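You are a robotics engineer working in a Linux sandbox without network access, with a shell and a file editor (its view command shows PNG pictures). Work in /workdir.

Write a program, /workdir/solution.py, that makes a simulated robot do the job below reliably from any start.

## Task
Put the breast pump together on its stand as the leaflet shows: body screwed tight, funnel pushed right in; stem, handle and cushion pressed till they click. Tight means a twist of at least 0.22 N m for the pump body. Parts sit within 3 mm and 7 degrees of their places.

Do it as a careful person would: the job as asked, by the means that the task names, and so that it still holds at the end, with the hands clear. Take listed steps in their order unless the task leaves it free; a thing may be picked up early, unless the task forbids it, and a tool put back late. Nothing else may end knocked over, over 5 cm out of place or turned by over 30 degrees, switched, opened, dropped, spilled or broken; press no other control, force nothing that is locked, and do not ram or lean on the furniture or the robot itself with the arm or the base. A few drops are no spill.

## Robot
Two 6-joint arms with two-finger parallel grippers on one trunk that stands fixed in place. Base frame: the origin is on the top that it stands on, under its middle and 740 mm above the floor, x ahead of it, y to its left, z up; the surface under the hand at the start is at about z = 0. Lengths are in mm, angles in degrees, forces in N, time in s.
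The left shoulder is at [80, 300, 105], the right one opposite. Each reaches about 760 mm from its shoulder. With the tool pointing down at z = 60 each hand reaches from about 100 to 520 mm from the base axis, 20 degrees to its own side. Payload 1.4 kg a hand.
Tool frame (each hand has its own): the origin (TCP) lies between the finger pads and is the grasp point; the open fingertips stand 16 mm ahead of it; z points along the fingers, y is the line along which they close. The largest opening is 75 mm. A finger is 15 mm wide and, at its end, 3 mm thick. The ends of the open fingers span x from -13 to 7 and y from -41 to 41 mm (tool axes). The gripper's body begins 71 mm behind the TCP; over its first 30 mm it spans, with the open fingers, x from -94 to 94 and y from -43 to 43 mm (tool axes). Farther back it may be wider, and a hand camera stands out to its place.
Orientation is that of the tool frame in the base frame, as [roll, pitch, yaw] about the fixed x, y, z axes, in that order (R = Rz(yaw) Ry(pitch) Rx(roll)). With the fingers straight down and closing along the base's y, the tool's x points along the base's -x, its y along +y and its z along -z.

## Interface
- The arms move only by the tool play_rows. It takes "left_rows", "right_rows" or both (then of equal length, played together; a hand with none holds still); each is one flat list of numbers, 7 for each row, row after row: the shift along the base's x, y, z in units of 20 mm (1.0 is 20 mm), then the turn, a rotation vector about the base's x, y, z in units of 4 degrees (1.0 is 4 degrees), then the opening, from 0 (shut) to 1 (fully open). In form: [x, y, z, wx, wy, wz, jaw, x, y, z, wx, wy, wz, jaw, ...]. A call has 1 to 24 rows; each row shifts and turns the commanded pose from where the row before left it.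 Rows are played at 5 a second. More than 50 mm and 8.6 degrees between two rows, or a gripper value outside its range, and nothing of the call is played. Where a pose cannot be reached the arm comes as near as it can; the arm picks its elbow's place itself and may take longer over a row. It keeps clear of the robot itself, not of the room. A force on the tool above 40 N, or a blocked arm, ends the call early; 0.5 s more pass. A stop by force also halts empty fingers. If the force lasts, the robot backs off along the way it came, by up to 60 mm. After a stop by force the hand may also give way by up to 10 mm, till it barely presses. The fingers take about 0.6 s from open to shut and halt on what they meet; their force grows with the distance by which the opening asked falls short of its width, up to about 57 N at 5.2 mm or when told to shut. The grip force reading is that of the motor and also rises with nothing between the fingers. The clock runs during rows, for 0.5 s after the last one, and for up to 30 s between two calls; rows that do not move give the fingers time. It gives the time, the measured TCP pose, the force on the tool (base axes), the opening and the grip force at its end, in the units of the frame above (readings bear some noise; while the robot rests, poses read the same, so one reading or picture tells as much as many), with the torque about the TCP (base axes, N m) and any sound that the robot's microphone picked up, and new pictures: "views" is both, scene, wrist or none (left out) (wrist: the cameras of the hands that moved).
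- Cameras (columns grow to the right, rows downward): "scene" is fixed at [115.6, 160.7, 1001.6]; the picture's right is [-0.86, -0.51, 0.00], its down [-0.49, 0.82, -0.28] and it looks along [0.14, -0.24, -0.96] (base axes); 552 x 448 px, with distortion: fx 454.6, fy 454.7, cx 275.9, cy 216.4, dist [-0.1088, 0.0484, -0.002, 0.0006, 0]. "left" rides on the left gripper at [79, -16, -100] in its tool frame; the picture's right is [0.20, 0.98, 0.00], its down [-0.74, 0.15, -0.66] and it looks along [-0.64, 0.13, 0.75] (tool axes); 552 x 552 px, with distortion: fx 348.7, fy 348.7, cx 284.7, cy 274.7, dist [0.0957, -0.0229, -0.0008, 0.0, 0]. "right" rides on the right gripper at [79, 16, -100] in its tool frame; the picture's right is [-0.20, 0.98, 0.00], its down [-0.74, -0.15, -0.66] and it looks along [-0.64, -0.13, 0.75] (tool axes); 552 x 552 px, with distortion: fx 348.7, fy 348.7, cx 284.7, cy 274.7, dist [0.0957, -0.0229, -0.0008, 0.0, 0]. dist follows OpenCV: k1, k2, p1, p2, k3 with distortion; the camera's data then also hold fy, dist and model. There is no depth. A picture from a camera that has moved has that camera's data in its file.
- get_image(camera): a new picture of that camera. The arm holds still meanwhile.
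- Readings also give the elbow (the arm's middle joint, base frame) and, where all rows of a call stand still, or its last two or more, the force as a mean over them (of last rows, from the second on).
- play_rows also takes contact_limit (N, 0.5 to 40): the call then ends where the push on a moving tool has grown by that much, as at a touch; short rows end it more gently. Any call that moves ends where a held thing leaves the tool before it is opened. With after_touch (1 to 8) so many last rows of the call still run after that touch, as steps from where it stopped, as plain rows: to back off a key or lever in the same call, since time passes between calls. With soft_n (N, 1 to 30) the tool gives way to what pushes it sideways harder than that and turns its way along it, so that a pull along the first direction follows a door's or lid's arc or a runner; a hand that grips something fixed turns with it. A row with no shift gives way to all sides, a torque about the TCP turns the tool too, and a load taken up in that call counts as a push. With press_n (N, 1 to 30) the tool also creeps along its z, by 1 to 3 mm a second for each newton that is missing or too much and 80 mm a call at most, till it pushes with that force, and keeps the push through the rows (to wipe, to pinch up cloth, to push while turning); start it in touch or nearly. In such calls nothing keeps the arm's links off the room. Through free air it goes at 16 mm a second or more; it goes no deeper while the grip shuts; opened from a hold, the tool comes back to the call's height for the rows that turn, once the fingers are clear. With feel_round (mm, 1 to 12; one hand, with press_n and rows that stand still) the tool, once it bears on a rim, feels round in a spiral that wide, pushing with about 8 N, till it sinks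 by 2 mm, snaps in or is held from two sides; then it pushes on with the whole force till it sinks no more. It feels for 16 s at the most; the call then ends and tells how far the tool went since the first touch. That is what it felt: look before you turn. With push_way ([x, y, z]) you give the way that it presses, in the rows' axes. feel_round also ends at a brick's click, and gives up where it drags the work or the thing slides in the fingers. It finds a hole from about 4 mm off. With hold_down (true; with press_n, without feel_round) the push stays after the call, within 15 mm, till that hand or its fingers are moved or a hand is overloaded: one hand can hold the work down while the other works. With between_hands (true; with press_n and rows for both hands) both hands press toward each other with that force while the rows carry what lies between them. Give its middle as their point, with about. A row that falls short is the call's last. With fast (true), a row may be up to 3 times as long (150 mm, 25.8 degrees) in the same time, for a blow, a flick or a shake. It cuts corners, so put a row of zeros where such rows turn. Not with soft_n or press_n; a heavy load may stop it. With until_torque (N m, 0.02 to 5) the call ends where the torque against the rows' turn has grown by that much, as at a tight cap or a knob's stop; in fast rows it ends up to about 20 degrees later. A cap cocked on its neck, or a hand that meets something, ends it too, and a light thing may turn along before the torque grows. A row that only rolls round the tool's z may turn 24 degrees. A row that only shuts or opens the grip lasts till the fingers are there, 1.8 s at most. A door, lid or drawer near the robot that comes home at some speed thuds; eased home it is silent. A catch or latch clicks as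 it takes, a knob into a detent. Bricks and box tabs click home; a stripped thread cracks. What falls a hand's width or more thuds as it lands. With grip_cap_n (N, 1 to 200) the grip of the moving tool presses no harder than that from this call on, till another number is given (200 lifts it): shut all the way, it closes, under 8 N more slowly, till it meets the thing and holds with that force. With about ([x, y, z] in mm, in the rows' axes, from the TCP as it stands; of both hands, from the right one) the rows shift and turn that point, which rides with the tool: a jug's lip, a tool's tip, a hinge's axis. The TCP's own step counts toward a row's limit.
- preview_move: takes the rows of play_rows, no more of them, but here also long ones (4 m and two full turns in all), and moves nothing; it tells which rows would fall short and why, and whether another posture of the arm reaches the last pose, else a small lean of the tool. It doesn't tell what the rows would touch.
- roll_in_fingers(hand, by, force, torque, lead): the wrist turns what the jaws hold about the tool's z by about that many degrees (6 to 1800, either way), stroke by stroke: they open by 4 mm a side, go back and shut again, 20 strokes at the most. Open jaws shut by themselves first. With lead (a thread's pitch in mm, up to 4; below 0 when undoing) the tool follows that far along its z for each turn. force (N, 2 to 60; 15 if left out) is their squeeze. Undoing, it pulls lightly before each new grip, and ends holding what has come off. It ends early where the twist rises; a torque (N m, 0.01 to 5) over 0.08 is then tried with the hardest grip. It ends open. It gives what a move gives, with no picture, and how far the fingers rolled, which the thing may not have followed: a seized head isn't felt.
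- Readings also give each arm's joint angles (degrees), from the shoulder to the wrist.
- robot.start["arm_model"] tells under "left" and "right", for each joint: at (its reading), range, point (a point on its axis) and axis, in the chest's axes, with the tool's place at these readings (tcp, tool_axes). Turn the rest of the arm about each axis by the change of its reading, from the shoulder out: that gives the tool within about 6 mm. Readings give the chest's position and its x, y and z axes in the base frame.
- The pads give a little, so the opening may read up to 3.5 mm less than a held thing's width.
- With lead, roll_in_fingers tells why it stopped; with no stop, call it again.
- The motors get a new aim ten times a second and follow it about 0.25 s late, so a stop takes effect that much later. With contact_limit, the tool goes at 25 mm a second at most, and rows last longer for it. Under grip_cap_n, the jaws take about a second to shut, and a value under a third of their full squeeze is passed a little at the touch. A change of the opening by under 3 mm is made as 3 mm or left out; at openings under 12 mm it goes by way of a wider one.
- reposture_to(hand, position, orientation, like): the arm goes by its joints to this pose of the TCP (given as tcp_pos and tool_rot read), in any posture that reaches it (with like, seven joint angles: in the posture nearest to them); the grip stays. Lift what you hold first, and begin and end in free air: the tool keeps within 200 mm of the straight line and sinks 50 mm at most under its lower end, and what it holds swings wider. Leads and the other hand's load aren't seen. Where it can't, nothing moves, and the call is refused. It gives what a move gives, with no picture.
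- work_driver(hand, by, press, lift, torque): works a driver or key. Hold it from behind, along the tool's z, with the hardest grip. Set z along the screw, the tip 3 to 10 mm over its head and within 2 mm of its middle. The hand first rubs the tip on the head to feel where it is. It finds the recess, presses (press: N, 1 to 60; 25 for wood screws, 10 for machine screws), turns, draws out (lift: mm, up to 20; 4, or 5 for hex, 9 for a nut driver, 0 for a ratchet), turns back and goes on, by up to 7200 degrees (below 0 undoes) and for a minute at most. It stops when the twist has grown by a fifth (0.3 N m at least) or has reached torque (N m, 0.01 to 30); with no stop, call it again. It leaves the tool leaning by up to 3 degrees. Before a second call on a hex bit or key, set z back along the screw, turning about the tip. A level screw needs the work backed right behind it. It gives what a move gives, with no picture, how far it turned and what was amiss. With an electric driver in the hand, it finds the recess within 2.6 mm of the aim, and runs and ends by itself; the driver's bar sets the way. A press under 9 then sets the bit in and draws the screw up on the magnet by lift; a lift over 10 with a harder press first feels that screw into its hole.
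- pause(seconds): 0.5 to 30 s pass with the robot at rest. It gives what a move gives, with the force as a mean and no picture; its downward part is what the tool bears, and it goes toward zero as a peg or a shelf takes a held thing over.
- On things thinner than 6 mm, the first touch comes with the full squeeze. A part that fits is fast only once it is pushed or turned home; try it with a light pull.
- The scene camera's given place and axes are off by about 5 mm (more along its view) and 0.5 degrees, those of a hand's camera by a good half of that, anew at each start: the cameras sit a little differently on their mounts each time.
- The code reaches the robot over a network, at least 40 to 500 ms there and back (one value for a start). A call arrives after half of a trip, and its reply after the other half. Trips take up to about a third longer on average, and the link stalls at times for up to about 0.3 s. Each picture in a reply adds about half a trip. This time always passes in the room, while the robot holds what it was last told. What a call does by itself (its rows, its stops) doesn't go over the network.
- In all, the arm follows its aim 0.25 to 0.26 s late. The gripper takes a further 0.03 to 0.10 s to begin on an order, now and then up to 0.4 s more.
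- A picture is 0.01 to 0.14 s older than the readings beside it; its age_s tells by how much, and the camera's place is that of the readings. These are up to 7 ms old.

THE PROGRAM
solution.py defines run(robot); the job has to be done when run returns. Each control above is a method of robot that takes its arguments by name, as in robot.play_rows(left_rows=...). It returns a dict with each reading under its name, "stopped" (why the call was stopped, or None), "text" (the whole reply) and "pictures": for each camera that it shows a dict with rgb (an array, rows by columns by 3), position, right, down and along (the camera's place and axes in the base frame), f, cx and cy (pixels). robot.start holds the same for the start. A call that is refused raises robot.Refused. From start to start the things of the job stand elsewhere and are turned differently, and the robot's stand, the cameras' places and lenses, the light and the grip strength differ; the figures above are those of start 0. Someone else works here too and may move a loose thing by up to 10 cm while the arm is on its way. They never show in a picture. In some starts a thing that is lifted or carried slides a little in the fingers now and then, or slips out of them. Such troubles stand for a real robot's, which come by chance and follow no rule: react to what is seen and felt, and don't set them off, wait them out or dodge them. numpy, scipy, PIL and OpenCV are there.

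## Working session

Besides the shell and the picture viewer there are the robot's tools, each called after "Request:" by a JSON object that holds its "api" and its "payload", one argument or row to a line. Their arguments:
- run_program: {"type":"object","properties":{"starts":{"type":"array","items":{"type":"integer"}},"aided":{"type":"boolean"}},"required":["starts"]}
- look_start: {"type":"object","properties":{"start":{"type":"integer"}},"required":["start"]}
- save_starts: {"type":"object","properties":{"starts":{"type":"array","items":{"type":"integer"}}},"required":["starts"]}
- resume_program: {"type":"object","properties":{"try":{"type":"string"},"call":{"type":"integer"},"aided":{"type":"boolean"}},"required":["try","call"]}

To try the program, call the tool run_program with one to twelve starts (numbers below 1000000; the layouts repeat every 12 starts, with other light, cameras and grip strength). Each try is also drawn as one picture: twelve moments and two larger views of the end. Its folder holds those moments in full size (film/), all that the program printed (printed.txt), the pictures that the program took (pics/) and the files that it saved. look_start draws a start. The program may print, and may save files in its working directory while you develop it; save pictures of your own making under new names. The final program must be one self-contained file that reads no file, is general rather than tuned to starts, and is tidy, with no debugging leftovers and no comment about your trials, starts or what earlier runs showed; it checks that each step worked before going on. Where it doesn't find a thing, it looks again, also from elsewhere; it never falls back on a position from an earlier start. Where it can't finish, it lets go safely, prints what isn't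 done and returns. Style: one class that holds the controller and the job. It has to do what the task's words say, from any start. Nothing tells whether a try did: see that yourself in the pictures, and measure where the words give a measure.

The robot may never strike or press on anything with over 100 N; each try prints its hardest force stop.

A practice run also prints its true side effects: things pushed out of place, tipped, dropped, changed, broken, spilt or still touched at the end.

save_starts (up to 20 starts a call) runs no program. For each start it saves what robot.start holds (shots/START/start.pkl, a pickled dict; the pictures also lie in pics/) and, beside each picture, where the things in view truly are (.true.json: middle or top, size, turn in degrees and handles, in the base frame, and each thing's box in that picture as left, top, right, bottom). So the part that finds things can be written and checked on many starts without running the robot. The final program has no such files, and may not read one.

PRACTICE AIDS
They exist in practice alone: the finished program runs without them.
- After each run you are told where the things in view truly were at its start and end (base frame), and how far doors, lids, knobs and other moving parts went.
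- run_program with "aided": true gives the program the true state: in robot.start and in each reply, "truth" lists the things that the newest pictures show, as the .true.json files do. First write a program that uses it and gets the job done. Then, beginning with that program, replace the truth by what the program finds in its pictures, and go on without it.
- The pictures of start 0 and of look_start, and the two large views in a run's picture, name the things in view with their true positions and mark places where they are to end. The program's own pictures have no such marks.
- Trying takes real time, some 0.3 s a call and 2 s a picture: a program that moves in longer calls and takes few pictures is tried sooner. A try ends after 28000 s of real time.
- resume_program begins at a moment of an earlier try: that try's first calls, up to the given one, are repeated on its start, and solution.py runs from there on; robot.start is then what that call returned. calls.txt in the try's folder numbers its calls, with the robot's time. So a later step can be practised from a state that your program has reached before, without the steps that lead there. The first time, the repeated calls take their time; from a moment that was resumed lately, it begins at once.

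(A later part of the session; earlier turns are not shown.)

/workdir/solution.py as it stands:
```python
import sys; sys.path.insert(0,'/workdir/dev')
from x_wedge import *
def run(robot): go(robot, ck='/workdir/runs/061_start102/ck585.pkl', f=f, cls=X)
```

```bash
cd /workdir; sed -n 1,330p src/g_job.py
```

```text
    # ------------------------------------------------------------ gripping

    def viewpoint(self, hand, point, reach, apart_from=None):
        """A free tool pose from which the hand's camera sees a point from about this far, below the fingers."""
        bearing = heading(point - SHOULDER[hand])
        swing, tilt, far = (g.ravel() for g in np.meshgrid(np.arange(-75, 76, 15), np.arange(0, 71, 10), (1, 1.2, 1.5)))
        sight = unit(np.array([0, -0.36, 1]))
        ahead = apply(camera_mount(hand), np.outer(far * reach, sight))
        T = shift(point) @ aimed(bearing + swing, tilt) @ shift(-ahead)
        q = self.solve(hand, T)
        cost = np.abs(swing) / 90 + np.abs(tilt - 25) / 40 + 3 * far
        eyes = apply(T, camera_mount(hand)[:3, 3])
        if apart_from is not None:
            cost += np.abs(angle_between(eyes - point, apart_from - point) - 90) / 25
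        centres, radii = self.balls(OTHER[hand], self.arms[OTHER[hand]].q, self.arms[OTHER[hand]].gap)
        cost += 2 * hidden_by_balls(np.c_[centres, radii + 5][radii > 5], point, eyes).any(1)
        around = [name for name in self.things() if distance(self.solids([name]), point[None])[0] > 25]
        cost += 2 * hidden(self.solids(around), point, eyes)
        fine = np.flatnonzero((leeway(q) > 4) & (eyes[:, 2] > 0.3 * far * reach))
        fine = fine[self.clearance(hand, q[fine], FULL_GAP, laden=True, berth=30) > 20] if len(fine) else fine
        return T[fine[cost[fine].argmin()]] if len(fine) else None

    def middle(self, name):
        return apply(self.where(name), SKINS[name].mean(0))

    def nearest_hand(self, point):
        return min(SIDE, key=lambda hand: norm(SHOULDER[hand] - point))

    def nearest_tool(self, point):
        return min(SIDE, key=lambda hand: norm(self.where(hand)[:3, 3] - point))

    def go_to_see(self, hand, point, reach, apart_from=None):
        """Takes a hand's camera to where it sees a point; tells whether there is such a place."""
        T, arm = self.viewpoint(hand, point, reach, apart_from), self.arms[hand]
        if T is not None:
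            arm.opening = arm.opening if arm.held else FULL_GAP
            self.travel(hand, T)
        return T is not None

    def inspect(self, hand, *names, reach=200):
        """Measures these things from where a hand's camera sees the last of them."""
        return self.look(hand, *names) if self.go_to_see(hand, self.middle(names[-1]), reach) else [None] * len(names)

    def rate_grips(self, hand, name, part_poses, grips, way_out, wanted=True, force=0 * UP, berth=None):
        """Cost of holding a part at these poses in these grips, of pushing it and of the way out; inf if impossible."""
        tools = part_poses @ grips.pose
        shape, tools = tools.shape[:-2], tools.reshape(-1, 4, 4)
        opening = np.broadcast_to(grips.opening, shape).ravel()
        q = self.solve(hand, shift(np.multiply.outer((0, 0.5, 1), way_out[None])) @ tools)
        left = np.minimum(leeway(q).min(0), leeway(q[0] + joint_give(hand, q[0], force)))
        cost = np.where((left > 3) & np.broadcast_to(wanted, shape).ravel(), 3 / np.maximum(left, 1), np.inf)
        for gap in np.unique(opening):
            k = np.flatnonzero(np.isfinite(cost) & (opening == gap))
            if len(k):
                room = self.clearance(hand, q[:, k].reshape(-1, 6), gap, [name], berth=berth).reshape(3, -1).min(0)
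                cost[k] += np.where(room > 0.5, 1.5 / np.maximum(room, 0.5), np.inf)
        for T in self.shunned:
            alike = angle_between(tools[:, :3, :3].swapaxes(1, 2), T[:3, :3].T).max(1) < 25
            cost += 4 * (alike & (norm(tools[:, :3, 3] - T[:3, 3], axis=1) < 30))
        return (cost + np.nan_to_num(np.abs(q[0, :, 4] - 90) / 90 + np.abs(q[0, :, 5]) / 200)).reshape(shape)

    def cheapest(self, hand, grips, cost):
        k = np.unravel_index(cost.argmin(), cost.shape)
        return Record(cost=cost[k], hand=hand, pose=grips.pose[k], width=grips.width[k[0], 0],
                      opening=grips.opening[k[0], 0])

    def seat(self, name):
        return self.where(PARTS[name].on) @ PARTS[name].seat

    def way_off(self, name):
        """The direction in which a part comes away from where it is."""
        return self.seat(name)[:3, 2] if name == 'funnel' and self.nodes[name].parent == 'body' else UP

    def rate_taking(self, hand, name):
        grips, way_out = GRIPS[name], self.way_off(name) * (PARTS[name].lift + 15)
        return grips.cost + self.rate_grips(hand, name, self.where(name), grips, way_out, np.isfinite(grips.cost))

    def rate_giving(self, hand, name, grips, spins=0, wanted=True):
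        part, seat = PARTS[name], self.seat(name)
        force = -min(part.push, FIRM_PUSH) * seat[:3, 2]
        return self.rate_grips(hand, name, seat @ rz(spins), grips, seat[:3, 2] * (part.depth + 15), wanted, force)

    def choose_grip(self, name, taking=None):
        """The hand and grip that suit both taking a part up and putting it in its place."""
        options = []
        for hand in SIDE:
            take = taking[hand] if taking else self.rate_taking(hand, name)
            wanted = np.isfinite(take) if PARTS[name].keyed else np.isfinite(take).any(1)[:, None]
            give = self.rate_giving(hand, name, GRIPS[name], wanted=wanted)
            give = give if PARTS[name].keyed else give.min(1, keepdims=True)
            options.append(self.cheapest(hand, GRIPS[name], take + give))
        return least_costly(options)

    def grasp(self, name, grip, height):
        """Comes down on a thing from this height, watching it, and closes the fingers on it."""
        hand, arm, part = grip.hand, self.arms[grip.hand], PARTS[name]
        if not np.isfinite(grip.cost):
            raise Trouble(f'there is no way to grip the {name}')

        def tool(above):
            return shift(above * self.way_off(name)) @ self.where(name) @ grip.pose

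        arm.opening = grip.opening
        self.travel(hand, tool(height))
        seen = self.look(hand, name)
        if seen == [False] and not (name in self.seated and any(self.look(hand, *self.lineage(name)[1:3]))):
            self.miss(name)
        self.settle(hand, tool(height), 1.5)
        self.move(hand, tool(3))
        if not any(seen + self.look(hand, name)) and name not in self.seated:
            self.miss(name)
        self.settle(hand, tool(0), 0.6)
        self.set_opening(hand, 0, grip_cap_n=part.squeeze)
        if not (0.5 * grip.width if part.squeeze < 200 else grip.width - 4.5) < arm.gap < grip.width + 3:
            self.shunned.append(tool(0))
            self.unsettle(name)
            raise Trouble(f'the fingers missed the {name}')

    def take_up(self, name, grip):
        """Grips a part and lifts it clear."""
        part, hand, arm, way = PARTS[name], grip.hand, self.arms[grip.hand], self.way_off(name)
        self.rest(OTHER[hand], self.middle(name))
        self.grasp(name, grip, part.lift + 15)
        arm.held, arm.width, arm.source = name, grip.width, (self.nodes[name].parent, self.nodes[name].local, way)
        self.attach(name, hand)
        self.loosen(name, scatter((2, 3, 2, 0.7, 1.5, 0.7), grip.pose))
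        self.centre_in_fingers(hand, name)
        self.move(hand, shift(way * (part.lift + 15)) @ self.where(hand), 3 if part.floppy else 8)
        self.check_held(hand)
        if part.floppy:
            self.unsettle(name)
        if self.look(hand, name) == [False]:
            self.unsettle(name)

    def pick(self, name):
        """Takes a close look at a part and takes it up; gives the hand that holds it."""
        grip = self.choose_grip(name)
        hand = grip.hand if np.isfinite(grip.cost) else self.nearest_hand(self.middle(name))
        self.rest(OTHER[hand], self.middle(name))
        self.examine(hand, name)
        for _ in range(3):
            grip = self.choose_grip(name)
            if np.isfinite(grip.cost) or name != 'valve':
                break
            self.examine(self.lay_over(name), name)
        self.take_up(name, grip)
        return grip.hand

    def lay_over(self, name):
        """Pinches the fallen valve at its flange and lays it down so that its knob can be gripped; gives the hand."""
        T, options = self.where(name), []
        spot = apply(T, FLANGE[:3, 3])
        spot[2] = self.floor(spot)[1]
        level = np.abs((T @ PINCH.pose)[..., 2, 1]) < 0.08
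        taking = {hand: self.rate_grips(hand, name, T, PINCH, 35 * UP, level) for hand in SIDE}
        for yaw, tilt in product(range(0, 360, 30), (62, 80, 98)):
            lying = attitude(name, rz(yaw) @ ry(tilt)).pose
            lying = shift(spot - apply(lying, FLANGE[:3, 3]) * (1, 1, 0)) @ lying
            if tilt == 62:
                plan = self.imagined()
                plan.put(name, None, lying, ON_TRAY)
                later = plan.choose_grip(name).cost
            for hand, flip in product(SIDE, (0, 180)):
                poses = lying @ rz(flip - SPINS)
                cost = taking[hand] + later + tilt / 20
                cost += self.rate_grips(hand, name, poses, PINCH, 35 * UP, np.isfinite(cost))
                options.append((self.cheapest(hand, PINCH, cost), poses[cost.min(0).argmin()]))
        grip, lying = min(options, key=lambda option: option[0].cost)
        self.take_up(name, grip)
        self.arms[grip.hand].source = None, lying, UP
        self.put_back(grip.hand)
        return grip.hand

    def centre_in_fingers(self, hand, name):
        """Takes in that the closed fingers hold a round part with its axis midway between them."""
        G = self.relative(name, hand)[0]
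        pad = inv(G) @ shift((0, 0, 8))
        axis = unit(G[:3, 2] * (1, 0, 1))
        straight = G @ to_pose(np.r_[G[:3, :3].T @ np.cross(G[:3, 2], axis) * np.degrees(1), 0, 0, 0])
        straight = shift((0, -apply(straight, UP * pad[2, 3])[1], 0)) @ straight
        frame = rise(pad[2, 3]) @ rz(heading(pad[:3, 1]) - 90)
        self.observe(name, hand, straight, np.linalg.inv(scatter((1.5, 1e3, 1e3, 1e3, 0.4, 1e3), frame)))

    def let_go(self, hand, onto, way_out):
        """Opens the hand and draws it back; the part is then taken to rest on the given thing."""
        arm = self.arms[hand]
        name, arm.held = arm.held, None
        self.attach(name, onto)
        self.loosen(name, scatter((3, 3, 1, 3, 3, 3) if PARTS[name].floppy else (1.5, 1.5, 1, 0.7, 0.7, 1.5)))
        self.set_opening(hand, min(FULL_GAP, arm.width + 18))
        self.retreat(hand, way_out)
        if 'thud' in self.heard:
            self.lose(name)

    def put_back(self, hand):
        """Sets a held part down where it was taken from."""
        name, (parent, local, way) = self.arms[hand].held, self.arms[hand].source

        def tool(above):
            return shift(above * way) @ self.where(parent) @ local @ inv(self.relative(name, hand)[0])

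        self.rest(OTHER[hand], tool(0)[:3, 3])
        self.travel(hand, tool(PARTS[name].lift + 15))
        self.look(hand, *filter(None, (parent, name)))
        self.settle(hand, tool(PARTS[name].lift))
        self.move(hand, tool(1), 3)
        self.heard = ''
        self.let_go(hand, parent, way * (PARTS[name].lift + 15))
        self.met.add(name)

    # ------------------------------------------------------------ putting in

    def tool_for(self, hand, name, aim, height):
        """The tool's pose when the held part is this far short of its place, which aim turns and shifts."""
        return self.seat(name) @ aim @ rise(height) @ inv(self.relative(name, hand)[0])

    def offset(self, name):
        """How far a part is from its place: across, along its axis, and in tilt."""
        T = inv(self.seat(name)) @ self.where(name)
        middle = apply(T, UP * SKINS[name][:, 2].mean()) - UP * SKINS[name][:, 2].mean()
        return norm(middle[:2]), middle[2], angle_between(T[:3, 2], UP)

    def watch(self, cameras, name):
        """Measures a held part and what it goes on with these cameras."""
        names = dict.fromkeys(self.lineage(PARTS[name].on)[1::-1] + self.seated[-1:] + [name])
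        seen = np.array([self.look(camera, *names) for camera in cameras], bool).any(0)
        return seen[:-1].any(), seen[-1]

    def peek(self, hand, name):
        """Looks from one side past the held part, which hides its place."""
        poses = rise(20) @ self.where(hand) @ shift([(0, -70, 0), (0, 70, 0)])
        poses = poses[leeway(self.solve(hand, poses)) > 2]
        room = self.clearance(hand, self.solve(hand, poses), laden=True) if len(poses) else [0]
        if max(room) > ROOM:
            self.travel(hand, poses[np.argmax(room)])
            self.watch([hand], name)

    def insert(self, hand, name):
        """Brings the held part before its place, lines it up by both hands' cameras and slides it in; gives the aim."""
        part, helper = PARTS[name], OTHER[hand]
        spins = np.arange(0, 1 if part.keyed else 360, 5)
        held = Record(pose=inv(self.relative(name, hand)[0]), opening=min(FULL_GAP, self.arms[hand].width + 18))
        cost = self.rate_giving(hand, name, held, spins)
        if not np.isfinite(cost.min()):
            self.put_back(hand)
            raise Trouble(f'the {name} cannot be brought to its place in this grip')
        aim, cameras = rz(spins[cost.argmin()]), [hand]
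        self.travel(hand, self.tool_for(hand, name, aim, part.depth + 15))
        self.check_held(hand)
        if not self.watch(cameras, name)[0]:
            self.peek(hand, name)
            self.travel(hand, self.tool_for(hand, name, aim, part.depth + 15))
        point = (2 * apply(self.seat(name), UP * (part.depth + 5)) + self.middle(part.on)) / 3
        if self.go_to_see(helper, point, 215, self.where(hand + ' camera')[:3, 3]):
            self.watch([helper], name)
            cameras.append(helper)
        for nudge in NUDGES:
            self.move(hand, self.tool_for(hand, name, aim, part.depth + 6))
            self.settle(hand, self.tool_for(hand, name, aim, part.depth + 4))
            place_seen, part_seen = self.watch(cameras, name)
            if not place_seen:
                self.miss(part.on)
            if not part_seen:
                self.check_held(hand)
                self.unsettle(name)
                raise Trouble(f'the {name} does not show in the fingers')
            self.settle(hand, self.tool_for(hand, name, aim @ nudge, part.depth + 2))
            if self.slide_in(hand, name, aim @ nudge, cameras):
                return aim
        raise Trouble(f'the {name} does not go in')

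    def slide_in(self, hand, name, aim, cameras):
        """Tells whether the part went in; it backs out again where it did not."""
        part, start = PARTS[name], self.where(hand)
        height = part.depth + 2
        for goal in [part.depth - 8] * (part.depth - part.short > 15) + [part.short]:
            heights = np.linspace(height, goal, int((height - goal) / 2) + 2)[1:]
            done = self.follow(hand, self.tool_for(hand, name, aim, heights))
            self.check_held(hand)
            if height > part.depth:
                self.jostle()
                self.watch(cameras, name)
            height = goal
            if not done or self.offset(name)[1] > goal + 3:
                self.move(hand, start, 4)
                self.renew_aim(hand)
                self.jostle()
                return False
        return True

    def jostle(self, times=1):
        """Allows for the bottle having rocked in the stand, and the stand having crept."""
        self.loosen('stand', times * scatter((0, 0, 0, 0.7, 0.7, 0)))
        if 'bottle' in self.seated:
            self.loosen('bottle', times * scatter((1, 1, 0, 0.4, 0.4, 0)))

    # ------------------------------------------------------------ pressing

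    def bearing(self, hand, T, way, force):
        """Joint aims at which the tool stays on the line through T along way and pushes along it."""
        q = self.solve(hand, shift((self.where(hand) - T)[:3, 3] @ way * way) @ T)
        return q + self.arms[hand].trim + joint_give(hand, q, force * way)

    def press(self, hand, T, way, forces):
        """Pushes harder and harder, while the holder pushes back, till something is heard or gives way."""
        holder, held_at = self.holder, self.where(self.holder)
        for force in forces:
            paths = {hand: [self.bearing(hand, T, way, force)] * 2}
            if holder:
                q = self.solve(holder, shift(0.3 * force * brace(way)) @ held_at)
                paths[holder] = [q + self.arms[holder].trim + joint_give(holder, q, force * brace(way))] * 2
            if not self.play(paths) or self.heard or (self.where(hand) - T)[:3, 3] @ way > 12 + force / 3:
                break

    def ease_off(self, poses):
        """Takes the load off these hands, which end at the given poses."""
        for _ in range(2):
            if self.play({hand: np.linspace(self.arms[hand].aim, self.solve(hand, T) + self.arms[hand].trim, 5)[1:]
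                          for hand, T in poses.items()}):
                break

    def choose_hold(self, hand, way):
        """The best grip on the handle's cap for holding the pump against a push this way."""
        grips, T, force = GRIPS['handle'], self.where('handle'), FIRM_PUSH * brace(way)
        askew = angle_between((T @ grips.pose)[..., :3, 2], force)
        cost = self.rate_grips(hand, 'handle', T, grips, 30 * UP, np.isfinite(grips.cost) & (askew < 80), force, BERTH)
        return self.cheapest(hand, grips, cost + (askew / 30) ** 2)

    def press_home(self, hand, name, push, ahead):
        """Goes ahead and presses a part into its place; where that is sideways, the other hand holds the pump first."""
```

```bash
cd /workdir; sed -n 330,640p src/g_job.py
```

```text
        """Goes ahead and presses a part into its place; where that is sideways, the other hand holds the pump first."""
        way = -self.seat(name)[:3, 2]
        if way[2] > -0.9:
            self.grasp('handle', self.choose_hold(OTHER[hand], way), 30)
            self.holder = OTHER[hand]
        if ahead > 1:
            self.move(hand, shift(ahead * way) @ self.where(hand), 2)
        poses = {h: self.where(h) for h in (hand, self.holder) if h}
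        self.press(hand, poses[hand], way, [force for force in FORCES if force <= push])
        self.ease_off(poses if push >= FIRM_PUSH else {h: self.where(h) for h in poses})
        self.jostle()

    def draw_back(self, hand, way, opening=FULL_GAP):
        self.set_opening(hand, opening, grip_cap_n=200)
        self.retreat(hand, way)

    def rate_hold(self, hand, T):
        """The cost of the other hand's hold while this one pushes into the port at T."""
        plan = self.imagined()
        plan.arms[hand].q = self.solve(hand, T)
        return plan.choose_hold(OTHER[hand], -self.seat('funnel')[:3, 2]).cost

    def choose_poke(self):
        seat, options = self.seat('cushion'), []
        for hand in SIDE:
            cost = self.rate_grips(hand, 'cushion', seat, POKE, 25 * seat[:3, 2], force=-FIRM_PUSH * seat[:3, 2])
            options.append(self.cheapest(hand, POKE, cost + POKE.cost))
            if np.isfinite(cost.min()):
                options[-1].cost += self.rate_hold(hand, seat @ options[-1].pose)
        return least_costly(options)

    def poke(self, name):
        """Presses the cushion home with the fingertips inside it; it does not click while a grip squashes it."""
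        axis, grip = self.seat(name)[:3, 2], self.choose_poke()
        if not np.isfinite(grip.cost):
            raise Trouble(f'the {name} cannot be pressed')
        hand = grip.hand
        self.rest(OTHER[hand])
        self.nodes[name].local = PARTS[name].seat
        self.set_opening(hand, grip.opening, grip_cap_n=200)
        self.travel(hand, self.seat(name) @ rise(25) @ grip.pose)
        self.look(hand, PARTS[name].on, name)
        self.settle(hand, self.seat(name) @ rise(18) @ grip.pose, 0.8)
        self.press_home(hand, name, max(FORCES), 13)
        self.draw_back(hand, 32 * axis, grip.opening - 8)
        self.nodes[name].local = PARTS[name].seat
        if 'thud' in self.heard:
            self.lose(name)

    # ------------------------------------------------------------ screwing

    def imagined(self):
        """A copy of the estimate to plan with."""
        plan = copy(self)
        plan.nodes, plan.arms, plan.cov = deepcopy(self.nodes), deepcopy(self.arms), self.cov.copy()
        return plan

    def best_stroke(self, hand, wanted, force, berth=None):
        """The grip on the body from which a hand can turn it best by the wanted angle, and how far."""
        grips, way = GRIPS['body'], int(np.sign(wanted))
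        cost = self.rate_grips(hand, 'body', self.where('body'), grips, UP * 20, force=-force * UP, berth=berth)
        reach = np.cumprod([np.roll(np.isfinite(cost), -way * k, 1) for k in range(20)], 0).sum(0) * 10 - 10
        reach = np.minimum(reach, abs(wanted))
        halfway = np.take_along_axis(cost, (np.arange(len(SPINS)) + way * (reach // 20).astype(int)) % len(SPINS), 1)
        away = norm(self.where(hand)[:3, 3] - self.middle('body'))
        cost += grips.cost + halfway + (abs(wanted) - reach) / 7 + away / 100
        cost[reach < min(abs(wanted), TWIST)] = np.inf
        grip = self.cheapest(hand, grips, cost)
        grip.angle = way * reach.flat[cost.argmin()]
        return grip

    def stroke(self, wanted, force=0):
        """Turns the body once by up to the wanted angle, bearing down on it; gives the angle."""
        grip = least_costly(self.best_stroke(hand, wanted, force) for hand in SIDE)
        hand = grip.hand
        self.rest(OTHER[hand])
        self.grasp('body', grip, 20)
        T = self.where(hand)
        poses = spun(T, np.linspace(0, grip.angle, int(abs(grip.angle) // 5) + 2), self.where('body'))
        if force:
            self.play({hand: [self.bearing(hand, T, -UP, force)] * 2})
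        self.play({hand: [self.bearing(hand, rise(-0.2 * force) @ P, -UP, force) for P in poses]})
        if force:
            self.ease_off({hand: poses[-1]})
        return self.end_stroke(hand, T)

    def end_stroke(self, hand, T):
        """Takes in how far the hand has turned the body since it was at T, and lets go; gives that angle."""
        node, turned = self.nodes['body'], to_vector(self.where(hand) @ inv(T))[2]
        node.local = node.local @ rz(turned) @ rise(max(min(turned / 120, 0), min(-self.offset('body')[1], 0)))
        self.loosen('body', scatter((0.3, 0.3, 4, 0.2, 0.2, 0.7)))
        self.jostle(2)
        self.draw_back(hand, 20 * UP)
        return turned

    def choose_twist(self):
        """The grips for holding the bottle with one hand and twisting the body with the other."""
        pairs, bottle = [], self.where('bottle')
        for holder in SIDE:
            plan, cost = self.imagined(), SIDE_HOLD.cost
            for _ in range(2):
                cost = cost + plan.rate_grips(holder, 'bottle', bottle, SIDE_HOLD, 12 * UP, np.isfinite(cost)) / 2
                plan.nodes['body'].local = plan.nodes['body'].local @ rz(-TWIST)
            plan = self.imagined()
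            for _ in range(12):
                hold = self.cheapest(holder, SIDE_HOLD, cost)
                if np.isfinite(hold.cost):
                    cost[:, cost.min(0).argmin()] = np.inf
                    plan.arms[holder].q, plan.arms[holder].gap = self.solve(holder, bottle @ hold.pose), hold.width
                    pairs.append((hold, plan.best_stroke(OTHER[holder], -TWIST, 0, BERTH)))
        return min(pairs, key=lambda pair: pair[0].cost + pair[1].cost, default=(hold, hold))

    def tighten(self):
        """Twists the body while the other hand holds the bottle; tells whether it has become tight."""
        hold, grip = self.choose_twist()
        if not np.isfinite(hold.cost + grip.cost):
            return False
        hand, arm, holder = grip.hand, self.arms[grip.hand], self.arms[hold.hand]
        self.rest(hand)
        self.grasp('bottle', hold, 12)
        self.grasp('body', grip, 20)
        T, axis, before = self.where(hand), self.where('body'), arm.torque[2] - holder.torque[2]
        for angle in np.arange(1, TWIST, 1.0):
            self.follow(hand, [spun(T, -angle, axis)])
            twist = (arm.torque[2] - holder.torque[2] - before) / 2
            if twist > TIGHT:
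                break
        self.end_stroke(hand, T)
        self.draw_back(hold.hand, 12 * UP)
        return twist > TIGHT

    def screw(self):
        """Runs the body down its thread, then tightens it."""
        for _ in range(20):
            down = self.screwed > THREAD
            if down and self.tighten():
                return self.straighten()
            self.screwed -= self.stroke(-70 if down else -150, SCREW_PUSH)
        raise Trouble('the body does not get tight')

    def straighten(self):
        """Looks at the pump, and stands it upright where the bottle leans in the stand."""
        for _ in range(3):
            hand = self.nearest_hand(self.middle('body'))
            self.rest(OTHER[hand])
            self.jostle()
            if not any(self.inspect(hand, 'body', 'stand', 'bottle', reach=260)):
                self.miss('bottle')
            if self.offset('bottle')[2] < 2:
                return
            name = 'handle' if 'handle' in self.seated else 'body'
            grip = least_costly(self.cheapest(h, GRIPS[name], self.rate_taking(h, name)) for h in SIDE)
            self.rest(OTHER[grip.hand])
            self.grasp(name, grip, 30)
            bottle = self.nodes['bottle']
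            upright = PARTS['bottle'].seat @ rz(heading(bottle.local[:3, 0]))
            T = self.where('stand') @ upright @ inv(self.where('bottle')) @ self.where(grip.hand)
            self.move(grip.hand, T, 3)
            self.heard = ''
            self.press(grip.hand, T, -UP, [6])
            self.ease_off({grip.hand: T})
            bottle.local = upright
            self.draw_back(grip.hand, 30 * UP)
        raise Trouble('the bottle leans in the stand')

    def rate_turn(self, angle, taking):
        """What the steps that are left would cost with the body turned by this angle."""
        plan, cost = self.imagined(), abs(angle) / 400
        plan.nodes['body'].local = plan.nodes['body'].local @ rz(angle)
        for name in taking:
            grip = plan.choose_grip(name, taking[name])
            cost += grip.cost
            if not np.isfinite(cost):
                return cost
            plan.nodes[name].parent, plan.nodes[name].local = PARTS[name].on, PARTS[name].seat
            if name == 'funnel':
                spin = SPINS[plan.rate_giving(grip.hand, name, grip, SPINS).argmin()]
                cost += plan.rate_hold(grip.hand, plan.seat(name) @ rz(spin) @ grip.pose)
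        return cost + plan.choose_poke().cost

    def turn_pump(self):
        """Turns the pump in its stand so that one hand can push into the port while the other holds against it."""
        taking = {name: {hand: self.rate_taking(hand, name) for hand in SIDE}
                  for name in ('handle', 'funnel', 'cushion')}
        hand = min(SIDE, key=lambda h: taking['funnel'][h].min())
        goals = heading(self.middle('body') - SHOULDER[hand]) + np.arange(-70, 71, 10)
        costs = np.array([self.rate_turn(wrap(goal - heading(self.where('body')[:3, 0])), taking) for goal in goals])
        if not np.isfinite(costs.min()):
            raise Trouble('no turn of the pump lets the hands reach the port')
        goal = goals[np.convolve(np.pad(costs.clip(max=costs.min() + 8), 1, 'edge'), (1, 2, 1), 'valid').argmin()]
        for _ in range(6):
            angle = wrap(goal - heading(self.where('body')[:3, 0]))
            if abs(angle) < 5:
                return self.straighten()
            self.stroke(angle)
            self.look(self.nearest_tool(self.middle('body')), 'body')
        raise Trouble('the pump does not turn')

    # ------------------------------------------------------------ the leaflet's steps

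    def put_in(self, name):
        """Takes a part, puts it in its place, presses it as hard as its grip allows, and lets go."""
        part = PARTS[name]
        hand = self.nodes[name].parent if self.nodes[name].parent in SIDE else self.pick(name)
        self.heard = ''
        aim = self.insert(hand, name)
        if part.push:
            self.press_home(hand, name, part.push, part.short - 1.5)
        elif part.floppy:
            # The pump is left free, so that it can give way while the part springs back to its shape.
            self.move(hand, self.tool_for(hand, name, aim, 0), 2)
            self.settle(hand, self.tool_for(hand, name, aim, -2.5))
        self.let_go(hand, part.on, self.seat(name)[:3, 2] * (part.lift + 10))

    def shows_in_place(self, name):
        """Tells whether a part shows in its place; looks from elsewhere in case of doubt."""
        part, hand, sightings = PARTS[name], self.nearest_tool(self.middle(name)), []
        slack = 4 if part.snaps else 2 if part.short else 0
        bounds = np.array([3.5, 3 + part.proud, 7]) + slack + np.multiply(part.on == 'bottle', ROCKING)
        self.loosen(name, scatter((1.5, 1.5, 0, 0.7, 0.7, 1.5)))
        for look in (partial(self.look, hand), partial(self.inspect, hand), partial(self.inspect, OTHER[hand])):
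            sightings.append(look(part.on, name)[1])
            if sightings[-1] and (self.offset(name) < bounds).all():
                return True
            self.unsettle(name)
        if False in sightings and not any(sightings) and not self.clicked:
            self.lose(name)
        return False

    def is_home(self, name):
        """Tells whether a part has clicked if it should, and else whether it shows in its place."""
        part, there = PARTS[name], self.shows_in_place(name)
        home = self.clicked if part.snaps else there
        if home:
            seat = part.seat @ rise(part.proud)
            spin = rz(heading((inv(seat) @ self.nodes[name].local)[:3, 0]))
            self.observe(name, part.on, seat @ spin, np.diag([1, 1, 0, 3, 3, 2]))
        return home

    def mount(self, name):
        """Gets a part home; one that an earlier attempt has left at its place is looked at first."""
        part = PARTS[name]
        there = self.nodes[name].parent == part.on
        if not (there and self.is_home(name)):
            self.heard = ''
            if not (there and part.floppy):
                self.put_in(name)
            if part.floppy and not self.clicked:
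                self.poke(name)
            if self.holder:
                self.draw_back(self.holder, 30 * UP)
                self.holder = None
            if not self.is_home(name):
                raise Trouble(f'the {name} is not home')
        self.seated.append(name)
        self.clicked = False

    def withdraw(self):
        """Frees the hands of all but a well held part, draws them back from what is near, and folds the arms up."""
        self.holder = None
        for hand, arm in self.arms.items():
            if not arm.held and arm.gap > arm.opening + 2:
                self.set_opening(hand, FULL_GAP, grip_cap_n=200)
            T = self.where(hand)
            ways = shift(35 * unit(np.r_[UP - np.multiply.outer((0, 1, 3), T[:3, 2]), [-T[:3, 2]]])) @ T
            ways = ways[leeway(self.solve(hand, ways)) > 1]
            if len(ways) and self.clearance(hand, arm.q[None], laden=True)[0] < 15:
                self.move(hand, ways[self.clearance(hand, self.solve(hand, ways), laden=True).argmax()], 6)
        for hand in sorted(SIDE, key=lambda h: bool(self.arms[h].held)):
            with suppress(Trouble):
                self.rest(hand)

    def attempt(self, step, *arguments):
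        """Does a step, starting it over where it goes wrong."""
        for failures in range(TRIES):
            try:
                if failures:
                    self.withdraw()
                self.glance()
                return step(*arguments)
            except Trouble:
                if failures == TRIES - 1:
                    raise

    def run(self):
        steps = [(f'{name} in place', self.mount, name) for name in PARTS] + [('pump upright', self.straighten)]
        steps[3:3] = [('body tight', self.screw), ('port turned to the hands', self.turn_pump)]
        try:
            for hand in SIDE:
                self.calibrate_mount(hand, self.robot.start['pictures'][hand])
            while steps:
                self.attempt(*steps[0][1:])
                steps.pop(0)
        except (Trouble, self.robot.Refused) as trouble:
            print(f'Stopped, since {trouble}. Not done:', ', '.join(step[0] for step in steps))
        for hand in SIDE:
            with suppress(Trouble, self.robot.Refused):
                self.withdraw()
                if self.arms[hand].held:
                    self.put_back(hand)
                    self.rest(hand)


def run(robot):
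    PumpJob(robot).run()
```

```bash
cd /workdir; cp dev/pump.py solution.py; cp dev/pump.py dev/pump_061.py; python3 -c "import ast;ast.parse(open('solution.py').read())"; grep -n "open(\|pickle\|truth" solution.py; wc solution.py
```

```text
  2014  12370 102470 solution.py
```

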